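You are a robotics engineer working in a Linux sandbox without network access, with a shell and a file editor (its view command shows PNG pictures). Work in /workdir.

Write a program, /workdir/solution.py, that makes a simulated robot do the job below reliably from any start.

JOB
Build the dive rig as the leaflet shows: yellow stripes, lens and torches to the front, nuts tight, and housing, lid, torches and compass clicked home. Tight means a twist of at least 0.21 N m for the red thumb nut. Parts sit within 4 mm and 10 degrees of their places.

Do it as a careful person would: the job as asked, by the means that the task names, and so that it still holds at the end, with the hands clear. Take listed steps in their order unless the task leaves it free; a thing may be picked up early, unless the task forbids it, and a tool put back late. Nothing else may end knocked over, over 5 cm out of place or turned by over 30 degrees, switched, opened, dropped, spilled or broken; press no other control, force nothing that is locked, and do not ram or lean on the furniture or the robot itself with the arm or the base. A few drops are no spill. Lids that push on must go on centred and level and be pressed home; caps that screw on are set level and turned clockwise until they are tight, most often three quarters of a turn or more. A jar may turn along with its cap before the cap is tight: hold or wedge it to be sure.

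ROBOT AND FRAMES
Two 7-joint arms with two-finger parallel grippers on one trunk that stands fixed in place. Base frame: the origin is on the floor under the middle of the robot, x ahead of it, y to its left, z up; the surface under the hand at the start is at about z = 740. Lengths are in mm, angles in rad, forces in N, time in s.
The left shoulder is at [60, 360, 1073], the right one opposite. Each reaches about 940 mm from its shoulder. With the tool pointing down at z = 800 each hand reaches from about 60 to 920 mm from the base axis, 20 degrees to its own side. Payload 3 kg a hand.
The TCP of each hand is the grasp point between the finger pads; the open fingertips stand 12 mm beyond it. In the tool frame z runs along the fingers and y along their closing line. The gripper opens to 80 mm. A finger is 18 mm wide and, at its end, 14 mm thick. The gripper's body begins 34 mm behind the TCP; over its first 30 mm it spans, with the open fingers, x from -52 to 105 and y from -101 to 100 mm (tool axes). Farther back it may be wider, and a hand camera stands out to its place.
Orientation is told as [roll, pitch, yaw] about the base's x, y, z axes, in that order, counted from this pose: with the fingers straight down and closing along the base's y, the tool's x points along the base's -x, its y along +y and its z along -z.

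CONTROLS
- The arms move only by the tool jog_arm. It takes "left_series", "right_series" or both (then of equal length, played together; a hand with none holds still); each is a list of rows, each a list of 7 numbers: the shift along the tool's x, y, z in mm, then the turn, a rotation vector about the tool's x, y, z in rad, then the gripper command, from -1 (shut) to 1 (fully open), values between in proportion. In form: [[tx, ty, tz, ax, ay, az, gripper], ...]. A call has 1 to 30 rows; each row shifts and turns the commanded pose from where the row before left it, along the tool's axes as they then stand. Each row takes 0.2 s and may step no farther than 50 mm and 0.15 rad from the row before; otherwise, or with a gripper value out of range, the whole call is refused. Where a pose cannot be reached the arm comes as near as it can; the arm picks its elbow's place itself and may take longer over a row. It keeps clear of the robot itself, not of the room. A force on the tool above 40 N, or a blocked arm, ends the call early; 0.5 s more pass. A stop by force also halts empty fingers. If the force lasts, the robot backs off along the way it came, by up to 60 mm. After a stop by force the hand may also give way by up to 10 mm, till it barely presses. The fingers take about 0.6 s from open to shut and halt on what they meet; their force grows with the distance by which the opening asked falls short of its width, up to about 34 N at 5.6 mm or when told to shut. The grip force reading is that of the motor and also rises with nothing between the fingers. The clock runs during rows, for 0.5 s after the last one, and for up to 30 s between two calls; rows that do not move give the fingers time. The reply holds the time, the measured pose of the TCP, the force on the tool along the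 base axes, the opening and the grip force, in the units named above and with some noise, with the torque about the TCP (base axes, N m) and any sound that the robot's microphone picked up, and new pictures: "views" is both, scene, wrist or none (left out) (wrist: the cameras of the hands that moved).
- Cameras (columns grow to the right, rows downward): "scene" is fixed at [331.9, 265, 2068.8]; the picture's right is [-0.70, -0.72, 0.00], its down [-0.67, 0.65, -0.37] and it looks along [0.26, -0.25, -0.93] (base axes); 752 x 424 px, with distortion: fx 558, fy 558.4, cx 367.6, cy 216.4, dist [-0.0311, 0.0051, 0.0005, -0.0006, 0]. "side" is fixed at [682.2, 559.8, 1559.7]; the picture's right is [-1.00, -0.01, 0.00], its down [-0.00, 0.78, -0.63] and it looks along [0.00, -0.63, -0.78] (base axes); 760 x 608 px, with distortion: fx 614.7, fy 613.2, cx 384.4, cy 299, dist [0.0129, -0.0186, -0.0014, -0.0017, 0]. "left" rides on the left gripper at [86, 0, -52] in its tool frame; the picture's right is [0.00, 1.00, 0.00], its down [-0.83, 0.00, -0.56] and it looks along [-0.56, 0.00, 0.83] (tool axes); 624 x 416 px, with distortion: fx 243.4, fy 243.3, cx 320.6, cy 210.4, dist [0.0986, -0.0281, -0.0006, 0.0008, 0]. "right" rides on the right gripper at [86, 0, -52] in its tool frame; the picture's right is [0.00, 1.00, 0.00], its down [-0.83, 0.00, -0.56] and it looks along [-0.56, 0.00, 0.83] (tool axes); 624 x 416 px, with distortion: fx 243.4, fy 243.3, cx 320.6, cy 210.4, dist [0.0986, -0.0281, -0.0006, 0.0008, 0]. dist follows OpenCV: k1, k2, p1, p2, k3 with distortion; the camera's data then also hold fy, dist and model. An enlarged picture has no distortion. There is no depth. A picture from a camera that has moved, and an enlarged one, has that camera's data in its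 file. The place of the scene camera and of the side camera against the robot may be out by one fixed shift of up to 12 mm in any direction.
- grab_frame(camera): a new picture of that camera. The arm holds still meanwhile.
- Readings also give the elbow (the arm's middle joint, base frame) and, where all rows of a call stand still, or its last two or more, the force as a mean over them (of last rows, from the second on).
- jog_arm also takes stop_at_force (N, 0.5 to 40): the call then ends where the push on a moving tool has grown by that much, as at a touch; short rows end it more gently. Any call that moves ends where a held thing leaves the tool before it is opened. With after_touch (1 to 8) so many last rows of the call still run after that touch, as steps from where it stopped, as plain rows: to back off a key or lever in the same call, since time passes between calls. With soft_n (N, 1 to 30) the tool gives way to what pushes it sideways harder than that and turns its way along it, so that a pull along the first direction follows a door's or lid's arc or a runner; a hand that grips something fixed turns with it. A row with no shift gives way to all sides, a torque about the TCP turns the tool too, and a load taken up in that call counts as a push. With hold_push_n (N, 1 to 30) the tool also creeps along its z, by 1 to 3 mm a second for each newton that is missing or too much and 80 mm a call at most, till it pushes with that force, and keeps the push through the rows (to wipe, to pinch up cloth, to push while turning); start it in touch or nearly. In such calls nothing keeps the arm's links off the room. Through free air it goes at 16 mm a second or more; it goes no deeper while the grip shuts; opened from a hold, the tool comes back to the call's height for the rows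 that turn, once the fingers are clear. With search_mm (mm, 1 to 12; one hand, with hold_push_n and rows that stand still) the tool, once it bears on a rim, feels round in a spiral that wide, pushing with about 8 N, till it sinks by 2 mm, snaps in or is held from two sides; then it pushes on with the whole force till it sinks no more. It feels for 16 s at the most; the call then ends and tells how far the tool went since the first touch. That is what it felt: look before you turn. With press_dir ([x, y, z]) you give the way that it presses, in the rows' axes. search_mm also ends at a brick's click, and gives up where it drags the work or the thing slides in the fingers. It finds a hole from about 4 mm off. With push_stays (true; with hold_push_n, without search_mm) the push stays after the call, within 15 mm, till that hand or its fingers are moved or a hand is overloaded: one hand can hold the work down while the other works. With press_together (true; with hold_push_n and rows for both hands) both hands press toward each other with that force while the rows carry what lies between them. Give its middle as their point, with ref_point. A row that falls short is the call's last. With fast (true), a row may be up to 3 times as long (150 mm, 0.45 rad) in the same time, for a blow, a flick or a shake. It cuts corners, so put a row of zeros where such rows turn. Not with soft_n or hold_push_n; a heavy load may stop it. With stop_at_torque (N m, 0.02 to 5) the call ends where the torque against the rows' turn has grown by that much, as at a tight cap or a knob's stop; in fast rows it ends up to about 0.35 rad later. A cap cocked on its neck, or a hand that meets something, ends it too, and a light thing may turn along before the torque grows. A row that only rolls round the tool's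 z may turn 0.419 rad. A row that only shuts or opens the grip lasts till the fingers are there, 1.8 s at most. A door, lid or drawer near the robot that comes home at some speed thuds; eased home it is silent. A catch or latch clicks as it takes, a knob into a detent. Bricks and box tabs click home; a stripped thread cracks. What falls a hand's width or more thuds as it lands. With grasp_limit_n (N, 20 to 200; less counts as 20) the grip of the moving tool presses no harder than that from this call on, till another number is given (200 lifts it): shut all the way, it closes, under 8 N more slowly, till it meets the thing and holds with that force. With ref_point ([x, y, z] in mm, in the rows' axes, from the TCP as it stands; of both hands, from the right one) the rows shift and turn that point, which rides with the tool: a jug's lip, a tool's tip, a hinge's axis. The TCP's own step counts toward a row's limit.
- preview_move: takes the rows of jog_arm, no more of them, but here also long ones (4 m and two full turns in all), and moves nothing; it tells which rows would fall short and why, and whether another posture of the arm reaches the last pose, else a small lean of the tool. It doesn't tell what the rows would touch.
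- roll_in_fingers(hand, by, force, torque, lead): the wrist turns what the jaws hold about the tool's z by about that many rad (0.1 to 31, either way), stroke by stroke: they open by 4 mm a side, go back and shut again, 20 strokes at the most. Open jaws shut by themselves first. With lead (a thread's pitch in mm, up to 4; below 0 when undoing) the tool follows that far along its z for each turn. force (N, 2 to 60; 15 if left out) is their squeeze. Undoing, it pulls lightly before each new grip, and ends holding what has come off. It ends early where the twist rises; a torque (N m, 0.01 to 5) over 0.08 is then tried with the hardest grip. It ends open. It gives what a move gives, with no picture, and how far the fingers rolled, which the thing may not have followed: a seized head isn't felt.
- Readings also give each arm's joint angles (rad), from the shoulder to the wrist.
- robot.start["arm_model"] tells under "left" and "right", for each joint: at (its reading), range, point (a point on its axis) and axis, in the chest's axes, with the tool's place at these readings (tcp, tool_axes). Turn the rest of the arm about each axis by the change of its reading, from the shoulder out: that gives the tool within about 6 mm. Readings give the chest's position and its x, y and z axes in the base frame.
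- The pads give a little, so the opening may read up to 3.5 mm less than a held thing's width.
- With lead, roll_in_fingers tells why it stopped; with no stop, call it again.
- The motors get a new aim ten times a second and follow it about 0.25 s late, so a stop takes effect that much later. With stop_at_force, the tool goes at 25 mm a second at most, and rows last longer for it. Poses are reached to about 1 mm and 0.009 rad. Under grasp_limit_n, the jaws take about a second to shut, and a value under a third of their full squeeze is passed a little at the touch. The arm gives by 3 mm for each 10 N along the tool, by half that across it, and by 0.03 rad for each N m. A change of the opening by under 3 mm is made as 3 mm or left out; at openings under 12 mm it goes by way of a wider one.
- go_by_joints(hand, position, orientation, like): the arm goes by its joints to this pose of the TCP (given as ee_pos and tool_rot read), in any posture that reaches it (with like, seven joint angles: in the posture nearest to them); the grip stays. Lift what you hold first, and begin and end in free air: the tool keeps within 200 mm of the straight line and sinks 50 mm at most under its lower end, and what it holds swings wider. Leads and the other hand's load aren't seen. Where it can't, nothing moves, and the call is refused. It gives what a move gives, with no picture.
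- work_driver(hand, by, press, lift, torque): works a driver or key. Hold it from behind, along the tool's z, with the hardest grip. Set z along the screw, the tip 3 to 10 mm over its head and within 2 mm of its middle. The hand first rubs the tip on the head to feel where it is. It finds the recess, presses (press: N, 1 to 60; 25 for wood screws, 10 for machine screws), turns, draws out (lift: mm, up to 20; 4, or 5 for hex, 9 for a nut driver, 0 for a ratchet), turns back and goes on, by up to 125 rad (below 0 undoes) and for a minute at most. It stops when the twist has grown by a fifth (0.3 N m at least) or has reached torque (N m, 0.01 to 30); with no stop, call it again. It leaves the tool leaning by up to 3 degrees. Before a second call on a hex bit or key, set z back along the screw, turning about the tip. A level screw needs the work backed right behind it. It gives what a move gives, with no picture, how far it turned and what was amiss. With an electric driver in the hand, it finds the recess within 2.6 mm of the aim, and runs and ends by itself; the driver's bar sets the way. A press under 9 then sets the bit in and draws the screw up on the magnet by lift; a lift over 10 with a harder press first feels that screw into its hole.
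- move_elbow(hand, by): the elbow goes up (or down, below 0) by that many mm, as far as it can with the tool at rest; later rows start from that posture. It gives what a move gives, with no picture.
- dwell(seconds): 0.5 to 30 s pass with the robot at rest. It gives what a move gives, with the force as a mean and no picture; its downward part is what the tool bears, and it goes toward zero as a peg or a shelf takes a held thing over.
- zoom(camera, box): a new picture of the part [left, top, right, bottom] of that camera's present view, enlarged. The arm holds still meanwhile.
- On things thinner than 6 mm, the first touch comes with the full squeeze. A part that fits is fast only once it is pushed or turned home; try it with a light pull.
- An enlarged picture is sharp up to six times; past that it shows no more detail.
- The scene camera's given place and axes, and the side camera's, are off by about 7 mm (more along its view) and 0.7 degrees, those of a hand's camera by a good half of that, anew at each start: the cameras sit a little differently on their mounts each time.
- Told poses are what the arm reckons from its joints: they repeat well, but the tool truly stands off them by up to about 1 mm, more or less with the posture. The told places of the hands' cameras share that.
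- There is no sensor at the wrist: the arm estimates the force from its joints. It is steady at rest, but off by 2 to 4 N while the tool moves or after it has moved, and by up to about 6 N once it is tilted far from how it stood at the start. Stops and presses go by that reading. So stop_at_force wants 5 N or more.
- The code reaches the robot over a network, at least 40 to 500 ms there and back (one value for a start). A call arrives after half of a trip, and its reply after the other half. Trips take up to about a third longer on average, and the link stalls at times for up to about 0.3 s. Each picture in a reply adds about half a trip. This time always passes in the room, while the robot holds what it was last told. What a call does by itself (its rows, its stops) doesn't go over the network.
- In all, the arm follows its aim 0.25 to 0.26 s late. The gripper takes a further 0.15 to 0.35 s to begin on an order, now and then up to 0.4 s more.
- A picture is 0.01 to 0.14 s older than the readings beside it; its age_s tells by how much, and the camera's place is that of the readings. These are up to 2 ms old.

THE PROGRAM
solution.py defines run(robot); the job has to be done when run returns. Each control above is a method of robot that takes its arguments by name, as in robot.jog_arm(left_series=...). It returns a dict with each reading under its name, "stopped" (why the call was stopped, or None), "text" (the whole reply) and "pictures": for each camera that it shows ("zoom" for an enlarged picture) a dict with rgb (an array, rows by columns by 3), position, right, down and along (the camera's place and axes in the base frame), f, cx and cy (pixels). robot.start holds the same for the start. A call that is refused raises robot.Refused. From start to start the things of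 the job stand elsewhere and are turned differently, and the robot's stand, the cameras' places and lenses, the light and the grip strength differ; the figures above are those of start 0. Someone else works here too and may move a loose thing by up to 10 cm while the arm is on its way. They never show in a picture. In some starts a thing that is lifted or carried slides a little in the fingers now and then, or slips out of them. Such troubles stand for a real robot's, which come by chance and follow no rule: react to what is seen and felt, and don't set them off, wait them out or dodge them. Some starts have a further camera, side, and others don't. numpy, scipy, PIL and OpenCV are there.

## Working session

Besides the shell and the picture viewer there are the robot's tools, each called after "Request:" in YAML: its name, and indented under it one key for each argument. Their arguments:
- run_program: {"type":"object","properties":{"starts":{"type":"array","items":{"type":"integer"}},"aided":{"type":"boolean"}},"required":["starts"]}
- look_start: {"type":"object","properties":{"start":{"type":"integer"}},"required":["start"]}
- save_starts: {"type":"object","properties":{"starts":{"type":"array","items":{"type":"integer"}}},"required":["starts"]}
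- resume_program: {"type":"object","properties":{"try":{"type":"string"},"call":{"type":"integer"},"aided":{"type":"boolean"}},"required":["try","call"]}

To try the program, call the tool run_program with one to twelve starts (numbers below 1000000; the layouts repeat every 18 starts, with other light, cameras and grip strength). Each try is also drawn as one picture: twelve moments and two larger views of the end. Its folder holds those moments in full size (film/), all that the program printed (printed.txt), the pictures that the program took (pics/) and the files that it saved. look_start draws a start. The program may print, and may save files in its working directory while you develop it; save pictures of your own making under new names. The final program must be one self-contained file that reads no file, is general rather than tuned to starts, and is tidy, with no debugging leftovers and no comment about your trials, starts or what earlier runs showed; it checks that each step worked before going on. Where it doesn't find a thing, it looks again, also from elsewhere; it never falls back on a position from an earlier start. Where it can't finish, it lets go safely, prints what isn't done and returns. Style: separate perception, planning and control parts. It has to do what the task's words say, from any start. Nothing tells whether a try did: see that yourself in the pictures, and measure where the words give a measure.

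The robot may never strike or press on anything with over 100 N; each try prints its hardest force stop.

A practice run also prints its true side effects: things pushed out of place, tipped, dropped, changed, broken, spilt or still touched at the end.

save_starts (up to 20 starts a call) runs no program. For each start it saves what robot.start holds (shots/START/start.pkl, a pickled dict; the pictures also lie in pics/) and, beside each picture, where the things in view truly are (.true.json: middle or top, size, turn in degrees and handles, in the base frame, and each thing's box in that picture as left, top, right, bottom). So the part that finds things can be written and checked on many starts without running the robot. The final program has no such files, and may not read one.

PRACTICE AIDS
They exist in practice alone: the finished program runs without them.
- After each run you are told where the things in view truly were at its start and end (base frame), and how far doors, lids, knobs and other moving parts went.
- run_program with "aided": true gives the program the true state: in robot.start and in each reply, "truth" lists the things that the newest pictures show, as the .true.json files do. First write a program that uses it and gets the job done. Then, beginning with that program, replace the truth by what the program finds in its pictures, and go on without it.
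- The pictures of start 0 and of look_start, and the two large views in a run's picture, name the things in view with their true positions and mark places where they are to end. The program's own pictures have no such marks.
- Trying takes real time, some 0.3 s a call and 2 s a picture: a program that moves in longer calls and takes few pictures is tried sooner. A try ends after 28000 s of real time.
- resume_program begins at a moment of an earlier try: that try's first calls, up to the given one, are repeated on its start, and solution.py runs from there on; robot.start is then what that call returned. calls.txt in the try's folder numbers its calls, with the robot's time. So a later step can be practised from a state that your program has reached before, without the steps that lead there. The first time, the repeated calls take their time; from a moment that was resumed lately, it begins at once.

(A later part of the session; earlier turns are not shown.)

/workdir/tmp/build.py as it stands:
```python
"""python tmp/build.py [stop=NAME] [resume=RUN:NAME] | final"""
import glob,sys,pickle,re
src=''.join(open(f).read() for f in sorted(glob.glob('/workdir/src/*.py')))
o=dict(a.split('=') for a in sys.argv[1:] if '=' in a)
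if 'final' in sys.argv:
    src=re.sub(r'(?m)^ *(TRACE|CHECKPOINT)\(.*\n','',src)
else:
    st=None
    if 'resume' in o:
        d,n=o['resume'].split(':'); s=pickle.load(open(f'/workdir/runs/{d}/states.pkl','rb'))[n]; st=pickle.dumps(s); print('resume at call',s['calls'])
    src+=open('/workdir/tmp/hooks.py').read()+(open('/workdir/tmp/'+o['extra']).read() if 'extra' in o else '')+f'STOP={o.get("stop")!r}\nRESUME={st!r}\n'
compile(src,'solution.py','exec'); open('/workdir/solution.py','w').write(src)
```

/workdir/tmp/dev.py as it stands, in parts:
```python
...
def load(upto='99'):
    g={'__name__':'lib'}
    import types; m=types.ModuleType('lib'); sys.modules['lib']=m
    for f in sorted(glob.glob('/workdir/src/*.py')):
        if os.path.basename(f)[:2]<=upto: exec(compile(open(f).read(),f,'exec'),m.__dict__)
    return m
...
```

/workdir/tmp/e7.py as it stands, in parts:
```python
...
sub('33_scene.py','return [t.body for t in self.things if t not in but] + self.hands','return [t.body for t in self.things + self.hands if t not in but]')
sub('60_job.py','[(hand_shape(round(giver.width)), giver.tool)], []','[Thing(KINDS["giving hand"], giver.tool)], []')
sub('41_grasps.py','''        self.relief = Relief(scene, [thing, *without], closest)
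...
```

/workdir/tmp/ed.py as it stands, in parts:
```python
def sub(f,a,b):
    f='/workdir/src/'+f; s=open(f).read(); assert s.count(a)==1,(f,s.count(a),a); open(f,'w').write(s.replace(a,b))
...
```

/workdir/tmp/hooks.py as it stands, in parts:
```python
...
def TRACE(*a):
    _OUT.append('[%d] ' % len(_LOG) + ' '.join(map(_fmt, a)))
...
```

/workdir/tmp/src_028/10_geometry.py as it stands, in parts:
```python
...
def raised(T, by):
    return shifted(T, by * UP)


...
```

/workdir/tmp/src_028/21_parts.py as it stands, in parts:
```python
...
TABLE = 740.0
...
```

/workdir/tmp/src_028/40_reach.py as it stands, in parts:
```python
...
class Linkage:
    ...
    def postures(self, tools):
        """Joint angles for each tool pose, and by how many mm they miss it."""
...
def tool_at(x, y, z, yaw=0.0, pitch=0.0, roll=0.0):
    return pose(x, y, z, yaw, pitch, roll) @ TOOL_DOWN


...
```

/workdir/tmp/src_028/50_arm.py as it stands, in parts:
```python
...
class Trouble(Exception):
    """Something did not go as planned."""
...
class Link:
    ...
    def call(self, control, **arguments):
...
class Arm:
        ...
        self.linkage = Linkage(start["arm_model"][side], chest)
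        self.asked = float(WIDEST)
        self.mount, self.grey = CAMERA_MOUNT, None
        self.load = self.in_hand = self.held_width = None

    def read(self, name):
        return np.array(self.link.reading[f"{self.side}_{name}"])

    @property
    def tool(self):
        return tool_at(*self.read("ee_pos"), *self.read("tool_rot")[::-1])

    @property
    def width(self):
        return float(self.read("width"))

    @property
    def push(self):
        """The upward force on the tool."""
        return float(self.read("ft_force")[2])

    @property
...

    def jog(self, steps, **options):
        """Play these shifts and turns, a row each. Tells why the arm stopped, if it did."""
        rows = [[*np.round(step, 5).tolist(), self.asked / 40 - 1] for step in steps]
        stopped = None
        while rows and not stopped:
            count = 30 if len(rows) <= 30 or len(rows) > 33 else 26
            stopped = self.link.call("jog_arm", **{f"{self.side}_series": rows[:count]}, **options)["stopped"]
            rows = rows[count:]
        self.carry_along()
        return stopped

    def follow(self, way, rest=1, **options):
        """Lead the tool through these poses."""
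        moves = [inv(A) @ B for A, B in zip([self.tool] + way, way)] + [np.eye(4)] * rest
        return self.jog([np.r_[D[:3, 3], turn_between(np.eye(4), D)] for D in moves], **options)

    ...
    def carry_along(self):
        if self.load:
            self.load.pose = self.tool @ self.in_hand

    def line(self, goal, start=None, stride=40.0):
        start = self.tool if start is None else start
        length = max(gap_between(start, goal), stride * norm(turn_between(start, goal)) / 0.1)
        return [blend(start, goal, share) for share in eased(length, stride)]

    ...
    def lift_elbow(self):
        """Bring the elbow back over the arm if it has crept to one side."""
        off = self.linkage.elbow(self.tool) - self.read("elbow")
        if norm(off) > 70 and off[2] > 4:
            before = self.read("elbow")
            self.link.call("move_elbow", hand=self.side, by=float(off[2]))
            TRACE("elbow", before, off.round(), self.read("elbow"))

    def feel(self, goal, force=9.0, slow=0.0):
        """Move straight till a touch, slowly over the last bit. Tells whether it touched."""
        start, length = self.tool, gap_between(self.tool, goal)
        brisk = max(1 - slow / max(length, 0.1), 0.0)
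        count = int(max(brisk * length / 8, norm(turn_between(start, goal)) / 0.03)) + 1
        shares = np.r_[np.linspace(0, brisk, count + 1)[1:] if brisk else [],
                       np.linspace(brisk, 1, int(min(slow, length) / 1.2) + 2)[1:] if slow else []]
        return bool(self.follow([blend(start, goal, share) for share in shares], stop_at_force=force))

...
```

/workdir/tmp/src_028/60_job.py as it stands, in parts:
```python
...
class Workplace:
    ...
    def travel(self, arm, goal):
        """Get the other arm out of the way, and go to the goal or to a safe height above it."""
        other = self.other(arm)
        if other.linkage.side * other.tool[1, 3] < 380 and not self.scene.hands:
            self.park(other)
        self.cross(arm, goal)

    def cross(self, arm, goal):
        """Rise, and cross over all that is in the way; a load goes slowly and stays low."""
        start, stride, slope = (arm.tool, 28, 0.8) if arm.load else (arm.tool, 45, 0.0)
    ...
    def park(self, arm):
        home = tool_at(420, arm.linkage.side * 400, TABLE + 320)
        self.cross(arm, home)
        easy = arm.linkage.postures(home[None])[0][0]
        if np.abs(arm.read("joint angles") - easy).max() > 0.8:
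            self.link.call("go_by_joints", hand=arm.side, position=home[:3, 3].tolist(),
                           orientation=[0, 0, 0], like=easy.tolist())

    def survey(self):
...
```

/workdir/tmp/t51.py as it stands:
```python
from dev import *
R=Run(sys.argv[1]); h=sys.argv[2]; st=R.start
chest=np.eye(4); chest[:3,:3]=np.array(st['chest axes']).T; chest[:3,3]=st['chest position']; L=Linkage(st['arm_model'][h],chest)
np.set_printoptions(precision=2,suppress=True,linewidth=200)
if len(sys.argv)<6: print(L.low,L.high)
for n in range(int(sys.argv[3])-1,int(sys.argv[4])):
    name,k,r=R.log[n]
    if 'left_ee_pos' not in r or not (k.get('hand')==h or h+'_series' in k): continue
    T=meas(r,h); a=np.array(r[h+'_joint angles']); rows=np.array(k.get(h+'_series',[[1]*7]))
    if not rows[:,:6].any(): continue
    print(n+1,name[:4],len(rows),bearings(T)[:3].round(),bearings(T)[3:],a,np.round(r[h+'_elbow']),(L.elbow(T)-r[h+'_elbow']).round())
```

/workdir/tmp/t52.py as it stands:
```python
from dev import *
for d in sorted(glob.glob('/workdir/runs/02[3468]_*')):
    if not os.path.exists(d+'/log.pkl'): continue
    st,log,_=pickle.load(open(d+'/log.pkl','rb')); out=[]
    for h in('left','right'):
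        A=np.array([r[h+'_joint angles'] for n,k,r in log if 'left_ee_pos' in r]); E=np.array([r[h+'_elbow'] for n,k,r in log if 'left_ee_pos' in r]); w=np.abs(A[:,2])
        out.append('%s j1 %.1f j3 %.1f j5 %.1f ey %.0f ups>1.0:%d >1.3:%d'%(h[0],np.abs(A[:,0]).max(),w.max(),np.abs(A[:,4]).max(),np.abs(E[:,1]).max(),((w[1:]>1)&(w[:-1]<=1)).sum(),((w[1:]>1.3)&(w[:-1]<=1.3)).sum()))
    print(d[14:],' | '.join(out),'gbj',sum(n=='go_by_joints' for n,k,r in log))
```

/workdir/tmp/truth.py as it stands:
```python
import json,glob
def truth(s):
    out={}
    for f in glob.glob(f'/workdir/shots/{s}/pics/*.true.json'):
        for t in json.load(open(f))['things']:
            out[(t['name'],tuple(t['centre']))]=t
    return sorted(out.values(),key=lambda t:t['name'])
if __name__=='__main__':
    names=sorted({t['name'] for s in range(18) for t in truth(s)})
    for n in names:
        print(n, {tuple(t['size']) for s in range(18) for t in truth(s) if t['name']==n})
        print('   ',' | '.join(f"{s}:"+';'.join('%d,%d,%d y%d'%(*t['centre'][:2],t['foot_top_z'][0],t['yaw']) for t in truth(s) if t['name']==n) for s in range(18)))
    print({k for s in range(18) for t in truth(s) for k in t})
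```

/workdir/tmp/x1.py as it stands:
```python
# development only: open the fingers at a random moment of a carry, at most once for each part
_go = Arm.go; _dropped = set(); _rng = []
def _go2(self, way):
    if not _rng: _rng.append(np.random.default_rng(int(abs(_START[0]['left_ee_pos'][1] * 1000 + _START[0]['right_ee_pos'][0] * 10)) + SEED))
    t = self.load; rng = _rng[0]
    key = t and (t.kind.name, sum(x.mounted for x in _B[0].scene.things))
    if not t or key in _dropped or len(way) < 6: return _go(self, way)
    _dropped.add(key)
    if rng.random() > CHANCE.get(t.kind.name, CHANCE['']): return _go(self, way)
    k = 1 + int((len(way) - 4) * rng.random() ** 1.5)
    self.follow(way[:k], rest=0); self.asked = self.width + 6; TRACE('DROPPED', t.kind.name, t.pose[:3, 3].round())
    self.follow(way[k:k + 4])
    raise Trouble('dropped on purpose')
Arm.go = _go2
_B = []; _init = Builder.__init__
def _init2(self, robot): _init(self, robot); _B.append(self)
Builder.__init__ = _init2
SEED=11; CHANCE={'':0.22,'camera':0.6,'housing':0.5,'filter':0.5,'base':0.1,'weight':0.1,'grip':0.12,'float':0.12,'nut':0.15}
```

```bash
cd /workdir/tmp; python t52.py; python - <<'E'
from dev import *
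for d,in (('028_start38',),('028_start45',)):
    st,log,_=pickle.load(open(f'/workdir/runs/{d}/log.pkl','rb'))
    for h in('left','right'):
        A=[(i+1,r[h+'_joint angles'][2]) for i,(n,k,r) in enumerate(log) if 'left_ee_pos' in r]
        print(d,h,[(b[0]) for a,b in zip(A,A[1:]) if abs(a[1])<=1.0<abs(b[1])],len(log))
    print(list(pickle.load(open(f'/workdir/runs/{d}/states.pkl','rb')).keys()))
E
```

```text
023_start20 l j1 1.2 j3 0.9 j5 0.8 ey 439 ups>1.0:0 >1.3:0 | r j1 1.5 j3 0.6 j5 1.3 ey 381 ups>1.0:0 >1.3:0 gbj 0
023_start21 l j1 0.9 j3 0.5 j5 1.1 ey 431 ups>1.0:0 >1.3:0 | r j1 1.7 j3 1.0 j5 1.2 ey 444 ups>1.0:0 >1.3:0 gbj 0
023_start23 l j1 0.9 j3 0.8 j5 1.4 ey 440 ups>1.0:0 >1.3:0 | r j1 1.4 j3 0.7 j5 0.5 ey 465 ups>1.0:0 >1.3:0 gbj 0
023_start24 l j1 1.1 j3 0.6 j5 0.9 ey 477 ups>1.0:0 >1.3:0 | r j1 1.4 j3 0.7 j5 0.5 ey 489 ups>1.0:0 >1.3:0 gbj 0
023_start25 l j1 1.4 j3 0.7 j5 1.3 ey 499 ups>1.0:0 >1.3:0 | r j1 1.3 j3 0.7 j5 0.5 ey 397 ups>1.0:0 >1.3:0 gbj 0
023_start28 l j1 1.4 j3 0.8 j5 1.1 ey 526 ups>1.0:0 >1.3:0 | r j1 1.5 j3 0.8 j5 0.9 ey 497 ups>1.0:0 >1.3:0 gbj 0
023_start30 l j1 0.8 j3 0.8 j5 0.9 ey 423 ups>1.0:0 >1.3:0 | r j1 1.4 j3 0.7 j5 0.6 ey 392 ups>1.0:0 >1.3:0 gbj 0
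023_start31 l j1 2.0 j3 1.7 j5 1.6 ey 553 ups>1.0:1 >1.3:1 | r j1 1.1 j3 0.7 j5 0.5 ey 490 ups>1.0:0 >1.3:0 gbj 0
024_start22 l j1 1.0 j3 0.5 j5 1.0 ey 386 ups>1.0:0 >1.3:0 | r j1 1.2 j3 0.6 j5 0.8 ey 412 ups>1.0:0 >1.3:0 gbj 0
024_start26 l j1 1.4 j3 0.8 j5 1.3 ey 500 ups>1.0:0 >1.3:0 | r j1 0.9 j3 0.9 j5 0.7 ey 430 ups>1.0:0 >1.3:0 gbj 0
024_start27 l j1 1.4 j3 0.6 j5 1.2 ey 427 ups>1.0:0 >1.3:0 | r j1 0.9 j3 1.0 j5 0.7 ey 422 ups>1.0:0 >1.3:0 gbj 0
024_start29 l j1 1.1 j3 0.7 j5 0.9 ey 493 ups>1.0:0 >1.3:0 | r j1 1.4 j3 0.7 j5 0.7 ey 503 ups>1.0:0 >1.3:0 gbj 0
024_start32 l j1 0.6 j3 0.8 j5 1.4 ey 385 ups>1.0:0 >1.3:0 | r j1 1.3 j3 0.8 j5 0.6 ey 523 ups>1.0:0 >1.3:0 gbj 0
024_start33 l j1 1.0 j3 0.7 j5 1.1 ey 461 ups>1.0:0 >1.3:0 | r j1 1.5 j3 0.6 j5 0.6 ey 456 ups>1.0:0 >1.3:0 gbj 0
024_start49 l j1 1.2 j3 0.6 j5 1.1 ey 418 ups>1.0:0 >1.3:0 | r j1 1.6 j3 0.9 j5 0.6 ey 383 ups>1.0:0 >1.3:0 gbj 0
024_start67 l j1 1.2 j3 0.6 j5 1.1 ey 414 ups>1.0:0 >1.3:0 | r j1 1.4 j3 0.8 j5 0.5 ey 522 ups>1.0:0 >1.3:0 gbj 0
026_start18 l j1 1.1 j3 1.5 j5 2.6 ey 580 ups>1.0:1 >1.3:1 | r j1 1.4 j3 0.6 j5 0.8 ey 467 ups>1.0:0 >1.3:0 gbj 0
026_start19 l j1 1.6 j3 1.1 j5 2.4 ey 428 ups>1.0:2 >1.3:0 | r j1 1.3 j3 0.8 j5 0.5 ey 507 ups>1.0:0 >1.3:0 gbj 0
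026_start34 l j1 1.1 j3 0.6 j5 1.8 ey 456 ups>1.0:0 >1.3:0 | r j1 1.3 j3 0.9 j5 1.2 ey 522 ups>1.0:0 >1.3:0 gbj 0
026_start35 l j1 1.2 j3 0.6 j5 1.5 ey 481 ups>1.0:0 >1.3:0 | r j1 2.0 j3 1.5 j5 2.4 ey 483 ups>1.0:2 >1.3:1 gbj 0
026_start38 l j1 0.8 j3 0.6 j5 0.8 ey 458 ups>1.0:0 >1.3:0 | r j1 0.8 j3 1.0 j5 0.6 ey 457 ups>1.0:1 >1.3:0 gbj 0
026_start39 l j1 1.4 j3 1.5 j5 1.7 ey 594 ups>1.0:1 >1.3:1 | r j1 2.8 j3 2.7 j5 2.2 ey 551 ups>1.0:3 >1.3:3 gbj 1
026_start41 l j1 0.6 j3 0.3 j5 1.1 ey 409 ups>1.0:0 >1.3:0 | r j1 0.3 j3 0.2 j5 0.1 ey 369 ups>1.0:0 >1.3:0 gbj 0
026_start42 l j1 1.2 j3 1.4 j5 1.6 ey 579 ups>1.0:2 >1.3:1 | r j1 1.5 j3 0.9 j5 1.8 ey 466 ups>1.0:0 >1.3:0 gbj 0
028_start21 l j1 0.8 j3 0.7 j5 1.1 ey 394 ups>1.0:0 >1.3:0 | r j1 1.3 j3 1.0 j5 1.6 ey 434 ups>1.0:1 >1.3:0 gbj 0
028_start38 l j1 2.9 j3 2.5 j5 2.3 ey 676 ups>1.0:1 >1.3:2 | r j1 0.3 j3 0.2 j5 0.1 ey 370 ups>1.0:0 >1.3:0 gbj 0
028_start39 l j1 1.3 j3 0.6 j5 1.1 ey 401 ups>1.0:0 >1.3:0 | r j1 2.9 j3 2.8 j5 2.2 ey 579 ups>1.0:3 >1.3:3 gbj 1
028_start41 l j1 1.3 j3 1.5 j5 2.2 ey 571 ups>1.0:2 >1.3:2 | r j1 1.5 j3 0.8 j5 0.5 ey 495 ups>1.0:0 >1.3:0 gbj 0
028_start42 l j1 0.9 j3 0.6 j5 1.4 ey 446 ups>1.0:0 >1.3:0 | r j1 1.2 j3 0.6 j5 0.5 ey 457 ups>1.0:0 >1.3:0 gbj 0
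028_start43 l j1 1.4 j3 0.7 j5 1.3 ey 514 ups>1.0:0 >1.3:0 | r j1 1.5 j3 0.7 j5 0.5 ey 515 ups>1.0:0 >1.3:0 gbj 0
028_start44 l j1 1.1 j3 0.7 j5 1.0 ey 510 ups>1.0:0 >1.3:0 | r j1 1.4 j3 0.9 j5 1.7 ey 443 ups>1.0:0 >1.3:0 gbj 0
028_start45 l j1 1.3 j3 0.9 j5 1.8 ey 433 ups>1.0:0 >1.3:0 | r j1 2.9 j3 2.4 j5 1.9 ey 622 ups>1.0:2 >1.3:1 gbj 0
028_start38 left [145] 265
028_start38 right [] 265
['base', '0_housing', 'T72', 'T97', '1_camera', 'T146', 'T196', 'T207', 'T218', 'T229', 'T240', 'T251', 'T262']
028_start45 left [] 834
028_start45 right [361, 787] 834
['base', '0_housing', '1_camera', 'T82', '2_lid', '3_filter', 'T167', 'T189', '4_weight', '5_weight', '6_grip', '7_grip', 'T318', '8_bar', '9_nut', 'T432', '10_nut', '11_compass', 'T703', '12_float', '13_float', '14_torch', 'T814', 'T816', 'T818', 'T820', 'T822', 'T824', 'T826', 'T828']
```

```bash
cd /workdir/tmp; python t51.py 028_start38 left 136 156 | cut -c1-170; echo; python t51.py 028_start45 right 778 816 x| cut -c1-170
```

```text
[-2.86 -1.73 -2.86  0.1  -2.86 -0.58 -3.65] [2.86 1.73 2.86 3.04 2.86 3.12 2.08]
136 jog_ 28 [419. 301. 904.] [ 2.61 -0.16 -0.27] [-0.04 -0.26  0.35  2.95  0.9   0.21  2.06] [  54.  331. 1398.] [ 4. 31.  2.]
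140 jog_ 14 [422. 301. 802.] [ 2.61 -0.15 -0.27] [0.12 0.24 0.2  2.61 2.14 0.02 0.79] [ 210.  324. 1361.] [ -7. -14.   1.]
142 jog_ 12 [420. 301. 781.] [ 2.62 -0.16 -0.27] [0.22 0.31 0.09 2.57 2.29 0.06 0.63] [ 229.  316. 1349.] [-3. -6.  0.]
144 jog_ 4 [420. 302. 801.] [ 2.62 -0.16 -0.27] [0.12 0.24 0.2  2.62 2.14 0.02 0.79] [ 210.  325. 1361.] [ -7. -15.   1.]
145 jog_ 25 [423. 108. 940.] [-0.06  0.14 -0.1 ] [ 1.88 -0.27 -1.24  2.53 -0.61  0.81  1.04] [ 152.  392. 1385.] [-50. -64.  10.]
146 jog_ 5 [424.  73. 938.] [-0.53  0.19 -0.07] [ 2.26 -0.14 -1.54  2.43 -0.45  0.84  0.52] [ 150.  340. 1386.] [-29. -33.   3.]
149 jog_ 6 [ 425.   73. 1008.] [-0.52  0.19 -0.07] [ 1.95 -0.34 -1.18  2.35 -0.56  1.09  0.59] [ 158.  400. 1382.] [-67. -68.  15.]
150 jog_ 10 [ 484.   35. 1030.] [0.   0.   0.25] [ 2.56 -0.35 -1.86  2.   -0.18  1.24  0.8 ] [ 213.  365. 1362.] [-55. -73.  15.]
151 move 1 [ 484.   34. 1030.] [ 0.   -0.    0.25] [ 2.74 -0.23 -2.08  2.   -0.04  1.23  0.69] [ 190.  336. 1372.] [-32. -44.   5.]
154 jog_ 4 [ 462.   56. 1000.] [0.   0.   0.25] [ 2.55 -0.18 -1.92  2.15 -0.03  1.13  0.66] [ 174.  343. 1378.] [-29. -41.   5.]
156 jog_ 10 [660. 254. 969.] [0.   0.   0.25] [ 2.56 -0.63 -2.23  1.69 -0.43  1.33  0.45] [ 285.  431. 1299.] [ -21. -105.   27.]

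778 jog_ 12 [ 422. -300.  931.] [ 0.53  0.12 -0.21] [ 0.32 -0.37 -0.19  2.95  0.07  0.33 -0.46] [  29. -387. 1397.] [-3. 21.  1.]
782 jog_ 18 [ 421. -300.  797.] [ 0.52  0.13 -0.2 ] [ 0.99  0.28 -0.59  2.69  1.73  0.19 -1.79] [ 183. -256. 1357.] [ 22. -48.   4.]
784 jog_ 12 [ 421. -300.  775.] [ 0.52  0.12 -0.21] [ 0.99  0.39 -0.58  2.64  1.9   0.24 -1.94] [ 198. -233. 1340.] [ 33. -66.   5.]
786 jog_ 4 [ 420. -300.  795.] [ 0.52  0.11 -0.21] [ 0.99  0.29 -0.58  2.69  1.78  0.17 -1.83] [ 185. -253. 1355.] [ 24. -49.   3.]
787 jog_ 26 [419. -73. 938.] [-2.97 -0.09  0.16] [ 2.33 -0.41 -1.64  2.36 -0.44  0.99 -2.32] [ 209. -398. 1361.] [-76.  94.  25.]
788 jog_ 5 [419. -45. 938.] [-2.62 -0.12  0.21] [ 2.49 -0.54 -1.74  2.25 -0.52  1.11 -2.56] [ 247. -399. 1338.] [-100.  112.   41.]
789 move 1 [418. -45. 937.] [-2.62 -0.12  0.21] [ 2.63 -0.3  -1.91  2.27 -0.27  1.03 -2.75] [ 203. -350. 1367.] [-56.  64.  12.]
792 jog_ 3 [421. -44. 924.] [-2.62 -0.12  0.21] [ 2.65 -0.38 -1.92  2.26 -0.36  1.02 -2.69] [ 223. -360. 1356.] [-69.  80.  19.]
795 jog_ 2 [422. -44. 921.] [-2.62 -0.12  0.22] [ 2.64 -0.42 -1.91  2.25 -0.39  1.04 -2.67] [ 232. -365. 1350.] [-74.  87.  24.]
796 jog_ 7 [421. -44. 914.] [-2.62 -0.12  0.21] [ 2.65 -0.43 -1.93  2.26 -0.41  1.02 -2.65] [ 235. -365. 1348.] [-76.  88.  25.]
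797 jog_ 10 [421. -44. 891.] [-2.62 -0.12  0.21] [ 2.68 -0.52 -1.96  2.26 -0.51  0.99 -2.58] [ 259. -374. 1332.] [-89. 106.  34.]
799 jog_ 5 [421. -44. 934.] [-2.63 -0.12  0.21] [ 2.56 -0.45 -1.82  2.25 -0.42  1.07 -2.63] [ 233. -378. 1350.] [-82.  94.  28.]
800 jog_ 26 [421. -44. 947.] [ 0.51 -0.02  0.03] [ 2.48  0.   -1.76  2.42  0.01  0.76  0.2 ] [ 121. -305. 1389.] [ 1. -1. -0.]
801 jog_ 6 [421. -44. 949.] [ 0.01  0.   -0.  ] [ 2.55  0.08 -1.83  2.44  0.11  0.72  0.63] [ 102. -292. 1390.] [ 16. -18.   1.]
804 jog_ 12 [ 769. -215.  930.] [-0.  0.  0.] [ 2.71 -0.94 -2.21  1.38 -0.77  1.2   0.57] [ 345. -420. 1220.] [-26. 113.  44.]
805 move 1 [ 770. -213.  930.] [ 0.  0. -0.] [ 2.83 -0.83 -2.42  1.4  -0.57  1.13  0.49] [ 339. -393. 1240.] [-20.  86.  25.]
809 jog_ 15 [ 770. -213.  820.] [-0.  0. -0.] [ 2.71 -1.14 -2.22  1.37 -0.95  1.1   0.64] [ 367. -429. 1159.] [-20. 128.  58.]
811 jog_ 12 [ 770. -214.  799.] [-0.  0. -0.] [ 2.72 -1.18 -2.24  1.36 -0.97  1.07  0.64] [ 371. -427. 1147.] [-18. 127.  58.]
813 jog_ 4 [ 770. -213.  818.] [-0.  0. -0.] [ 2.71 -1.15 -2.22  1.37 -0.96  1.1   0.64] [ 368. -429. 1158.] [-20. 128.  59.]
814 jog_ 22 [453. 106. 940.] [-0. -0.  0.] [ 2.86 -1.32 -1.56  1.87 -1.33  1.51  1.58] [ 377. -367. 1151.] [-198.  145.  193.]
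816 jog_ 21 [ 431. -169.  919.] [0. 0. 0.] [ 1.97 -1.43 -1.44  2.54 -1.38  1.52  1.36] [ 256. -615. 1129.] [-157.  275.  268.]
```

```bash
cd /workdir/tmp; python - <<'E'
from ed import *
sub('60_job.py','''            self.park(other)
        self.cross(arm, goal)
''','''            self.park(other)
        if arm.is_wound:
            self.park(arm)
        self.cross(arm, goal)
''')
sub('60_job.py','''        home = tool_at(420, arm.linkage.side * 400, TABLE + 320)
        self.cross(arm, home)
        easy = arm.linkage.postures(home[None])[0][0]
        if np.abs(arm.read("joint angles") - easy).max() > 0.8:
            self.link.call("go_by_joints", hand=arm.side, position=home[:3, 3].tolist(),
                           orientation=[0, 0, 0], like=easy.tolist())
''','''        """Bring an arm to its own side, high over the table and in its easy posture."""
        home = tool_at(420, arm.linkage.side * 400, TABLE + 320)
        if arm.is_wound:
            arm.follow(arm.line(raised(arm.tool, home[2, 3] - arm.tool[2, 3])))
        else:
            self.cross(arm, home)
        if arm.tool[2, 3] < TABLE + 260:
            raise Trouble(f"the {arm.side} arm does not get up")
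        arm.unwind(home[:3, 3])
''')
sub('50_arm.py','''    def jog(self, steps, **options):''','''    @property
    def is_wound(self):
        """Whether the shoulder has twisted round, as it can when the upper arm passes the upright."""
        return abs(self.read("joint angles")[2]) > 1.2

    def jog(self, steps, **options):''')
sub('50_arm.py','''            before = self.read("elbow")
            self.link.call("move_elbow", hand=self.side, by=float(off[2]))
            TRACE("elbow", before, off.round(), self.read("elbow"))
''','''            self.link.call("move_elbow", hand=self.side, by=float(off[2]))

    def unwind(self, position):
        """Go by the joints to the easy posture for this place, unless the arm is nearly in it."""
        easy = self.linkage.postures(tool_at(*position)[None])[0][0]
        if np.abs(self.read("joint angles") - easy).max() > 0.8:
            TRACE("unwind", self.side, self.read("joint angles"), bool(self.load))
            self.link.call("go_by_joints", hand=self.side, position=position.tolist(),
                           orientation=[0, 0, 0], like=easy.tolist())
            self.carry_along()
''')
E
cat ed.py; cd ..; python tmp/build.py extra=x1.py resume=028_start45:T703; cat tmp/hooks.py
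```

```text
def sub(f,a,b):
    f='/workdir/src/'+f; s=open(f).read(); assert s.count(a)==1,(f,s.count(a),a); open(f,'w').write(s.replace(a,b))
def between(f,a,b,new):
    """replace from a up to (not including) b; b=None: to the end"""
    f='/workdir/src/'+f; s=open(f).read(); assert s.count(a)==1,(f,s.count(a),a); i=s.index(a); j=len(s) if b is None else s.index(b,i+1); open(f,'w').write(s[:i]+new+s[j:])
resume at call 703


# ---- development hooks ----
import pickle, time, traceback, os
np.set_printoptions(precision=3, suppress=True, linewidth=200)
_LOG = []; _OUT = []; _T0 = time.process_time()
def _fmt(a):
    if isinstance(a, Fit):
        p = '' if a.pose is None else ' @%.1f,%.1f,%.1f y%.1f l%.2f' % (*a.pose[:3, 3], np.degrees(heading(a.pose)), lean(a.pose))
        return '#%d ' % getattr(a, 'number', -1) + 'e%.2f c%.2f n%d in%.1f x=%s%s' % (a.edges, a.colours, a.count, a.in_picture, ','.join('%.3g' % round(v, 3 if abs(v) < .095 else 2) for v in a.x), p)
    return '%.2f' % a if isinstance(a, float) else str(a)
def TRACE(*a):
    _OUT.append('[%d] ' % len(_LOG) + ' '.join(map(_fmt, a)))
_KNOWN = ('t:', 'left_', 'right_', 'chest ', 'left joints', 'right joints')
class _Rec:
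    def __init__(s, robot): s._r = robot; s.start = robot.start; s.Refused = robot.Refused
    def __getattr__(s, name):
        def call(**k):
            r = getattr(s._r, name)(**k)
            _LOG.append((name, k, dict(r)))
            if name not in ('zoom', 'grab_frame'):
                extra = [l for l in r['text'].split('\n') if l.strip() and not l.startswith(_KNOWN + ('stops so far', 'stopped in'))]
                if extra or r['stopped']: TRACE('   !', name, r.get('t'), (r['stopped'] or '')[:110], '|', ' / '.join(extra)[:330])
            return r
        return call
_FITS = []
_view_init, _fit_pose = View.__init__, fit_pose
def _vi(self, *a, **k): _view_init(self, *a, **k); self.number = len(_LOG) - 1
View.__init__ = _vi
def _names(bodies): return [(next((n for n, k in KINDS.items() if k.__dict__.get('shape') is s), None), T) for s, T in bodies]
def fit_pose(views, bodies, sigma, others=(), frame=None, **o):
    r = _fit_pose(views, bodies, sigma, others, frame, **o); r.number = len(_FITS)
    _FITS.append(dict(views=[(v.number, v.pose, v.grey) for v in views], bodies=_names(bodies), others=_names(others), sigma=sigma, frame=frame, pose=r.pose, score=r.score))
    return r
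def _state(b):
    return dict(fix=[(t.kind.name, t.pose) for t in b.scene.fixtures], things=[(t.kind.name, t.pose, t.mounted) for t in b.scene.things],
                arms=[(a.mount, a.grey, a.asked) for a in b.arms], loads=[(b.scene.things.index(a.load), a.in_hand, a.held_width) if a.load in b.scene.things else None for a in b.arms], done={STEPS.index(k): b.scene.things.index(v) for k, v in b.done.items()}, clicked=[STEPS.index(k) for k in b.clicked], lost=[(t.kind.name, t.pose) for t in b.scene.lost], start=_START[0], calls=len(_LOG) + _OFFSET[0])
def _restore(b, st):
    b.scene.fixtures = [Thing(KINDS[n], T) for n, T in st['fix']]; b.scene.things = [Thing(KINDS[n], T, m) for n, T, m in st['things']]
    for a, (m, g, k) in zip(b.arms, st['arms']): a.mount, a.grey, a.asked = m, g, k
    for a, l in zip(b.arms, st.get('loads', ())):
        if l: a.load, a.in_hand, a.held_width = b.scene.things[l[0]], l[1], l[2]
    b.done = {STEPS[k]: (min(b.scene.named(STEPS[k].part, True), key=lambda t: gap_between(t.pose, b.seat(STEPS[k]))) if v is True else b.scene.things[v]) for k, v in st['done'].items()}
    b.clicked = {STEPS[k] for k in st.get('clicked', [k for k in st['done'] if STEPS[k].clicks])}; b.scene.lost = [Thing(KINDS[n], T) for n, T in st.get('lost', ())]
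_STATES = {}; _START = []; _OFFSET = [0]
def CHECKPOINT(b, name):
    name = name or 'T%d' % len(_LOG); _STATES[name] = _state(b); TRACE('=====', name, 't=%s' % b.link.reading['t'], 'cpu %.0f' % (time.process_time() - _T0))
    if name == STOP: raise SystemExit
def run(robot):
    robot = _Rec(robot); st = pickle.loads(RESUME) if RESUME else None
    if st: robot.start = {**st['start'], **robot.start}; _OFFSET[0] = st['calls']
    _START.append({k: v for k, v in robot.start.items() if k not in ('pictures', 'truth')})
    try:
        b = Builder(robot)
        if st:
            _restore(b, st)
            for a in b.arms: b.persist(b.empty_hand, a)
        try: b.build()
        except Trouble as e: _OUT.append('GAVE UP %s' % e); print(_OUT[-1])
        b.withdraw(); print('not done', b.not_done())
    except SystemExit: pass
    except Trouble as e: _OUT.append('GAVE UP %s' % e); print(_OUT[-1])
    except BaseException: _OUT.append(traceback.format_exc()[-1200:]); print(_OUT[-1][-200:])
    finally:
        open('trace.txt', 'w').write('\n'.join(_OUT) + '\n'); pickle.dump(_STATES, open('states.pkl', 'wb'))
        for n, k, r in _LOG:
            for p in r['pictures'].values(): p['rgb'] = cv2.imencode('.jpg', np.asarray(p['rgb']), [1, 97])[1]
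        pickle.dump((_START[0], _LOG, _FITS), open('log.pkl', 'wb')); print('calls', len(_LOG), 't', b.link.reading['t'], 'cpu %.0f' % (time.process_time() - _T0))
```

```bash
cd /workdir; python tmp/build.py resume=028_start45:14_torch; grep -n "DROPPED\|TROUBLE\|=====" runs/028_start45/trace.txt | cut -c1-150 | sed -n '18,34p'
```

```text
resume at call 803
265:[317] DROPPED grip [506. -33. 844.]
267:[318] TROUBLE dropped on purpose
268:[318] ===== T318 t=673.0 cpu 117
325:[391] ===== 8_bar t=821.6 cpu 134
345:[421] ===== 9_nut t=881.4 cpu 145
355:[431] DROPPED nut [470.  -0. 885.]
357:[432] TROUBLE dropped on purpose
358:[432] ===== T432 t=908.3 cpu 146
416:[563] ===== 10_nut t=1111.9 cpu 156
475:[690] ===== 11_compass t=1319.2 cpu 160
484:[702] DROPPED compass [438. -29. 901.]
485:[703] TROUBLE dropped on purpose
486:[703] ===== T703 t=1352.6 cpu 165
525:[754] ===== 12_float t=1457.5 cpu 184
545:[777] ===== 13_float t=1498.0 cpu 186
563:[803] ===== 14_torch t=1550.3 cpu 188
574:[814] TROUBLE the right arm did not get through (None)
```

```bash
cd /workdir; python tmp/build.py resume=028_start45:13_float
```

```text
resume at call 777
```

Request:
resume_program:
  try: "028_start45"
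  call: 777

```text
start 45: the program ran to its end; ended at 1674 s after 95 calls; force stops 0; side effects: none; picture: runs/029_start45/film.png
truly, at the start (base frame, mm): blue rig base middle [620.0, -4.0, 805.0], turned -16.0 degrees; steel trim weight middle [560.0, 148.0, 746.0], turned 176.0 degrees; black hand grip middle [641.0, 251.0, 786.0], turned 58.0 degrees; steel trim weight middle [703.0, 241.0, 750.0], turned -91.0 degrees; black hand grip middle [738.0, 134.0, 782.0], turned -120.0 degrees; white rig camera middle [789.0, 222.0, 766.0], turned 88.0 degrees; orange slide filter middle [585.0, 223.0, 766.0], turned -90.0 degrees; blue top bar middle [715.0, -358.0, 771.0], turned -176.0 degrees; yellow float middle [604.0, -128.0, 762.0], turned -160.0 degrees; yellow float middle [699.0, -255.0, 766.0], turned -135.0 degrees; open-top rig housing middle [698.0, 335.0, 763.0], turned -90.0 degrees; teal housing lid middle [573.0, 335.0, 752.0], turned -90.0 degrees; red thumb nut middle [623.0, -207.0, 752.0], turned -90.0 degrees; red thumb nut middle [623.0, -275.0, 752.0], turned -90.0 degrees; black dive torch middle [769.0, -213.0, 779.0], turned -90.0 degrees; black dive torch middle [769.0, -281.0, 779.0], turned -90.0 degrees
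truly, at the end (base frame, mm): blue rig base middle [418.0, 1.0, 805.0], turned -91.0 degrees; steel trim weight middle [420.0, 93.0, 758.0], turned -95.0 degrees; black hand grip middle [419.0, 93.0, 806.0], turned 58.0 degrees; steel trim weight middle [417.0, -91.0, 758.0], turned 148.0 degrees; black hand grip middle [418.0, -91.0, 806.0], turned -91.0 degrees; white rig camera middle [421.0, 0.0, 778.0], turned -91.0 degrees; orange slide filter middle [398.0, 0.0, 785.0], turned 89.0 degrees; blue top bar middle [419.0, 1.0, 865.0], turned -91.0 degrees; yellow float middle [419.0, -44.0, 878.0], turned -77.0 degrees; yellow float middle [419.0, 48.0, 878.0], turned -136.0 degrees; open-top rig housing middle [418.0, 1.0, 771.0], turned -91.0 degrees; teal housing lid middle [422.0, 1.0, 798.0], turned 90.0 degrees; red thumb nut middle [419.0, 93.0, 864.0], turned -155.0 degrees; red thumb nut middle [418.0, -91.0, 864.0], turned 8.0 degrees; black dive torch middle [420.0, 135.0, 879.0], turned -90.0 degrees; black dive torch middle [417.0, -133.0, 879.0], turned -91.0 degrees
not done []
calls 95 t 1673.7 cpu 11
```

```bash
cd /workdir; ls runs | tail -2; grep -v "suspect\|confirm\| rig #" runs/029_start45/trace.txt | cut -c1-170 | grep -i "unwind\|=====\|TROUBLE\|go_by\|plan"; grep -n "is_wound\|unwind" src/*.py
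```

```text
028_start45
029_start45
[0] ===== base t=1498.6 cpu 1
[0] ===== 13_float t=1498.6 cpu 1
[0] plan float True 1.10 0.00 w 35.80
[26] ===== 14_torch t=1551.6 cpu 4
[26] plan torch True 1.00 0.00 w 29.80
[27] unwind right [ 2.588  0.524 -1.979  2.285  0.525  1.143  0.316] False
[52] ===== 15_torch t=1608.3 cpu 7
[52] plan torch True 0.50 0.00 w 29.80
[77] ===== end t=1652.5 cpu 9
src/50_arm.py:79:    def is_wound(self):
src/50_arm.py:137:    def unwind(self, position):
src/50_arm.py:141:            TRACE("unwind", self.side, self.read("joint angles"), bool(self.load))
src/60_job.py:25:        if arm.is_wound:
src/60_job.py:57:        if arm.is_wound:
src/60_job.py:63:        arm.unwind(home[:3, 3])
```

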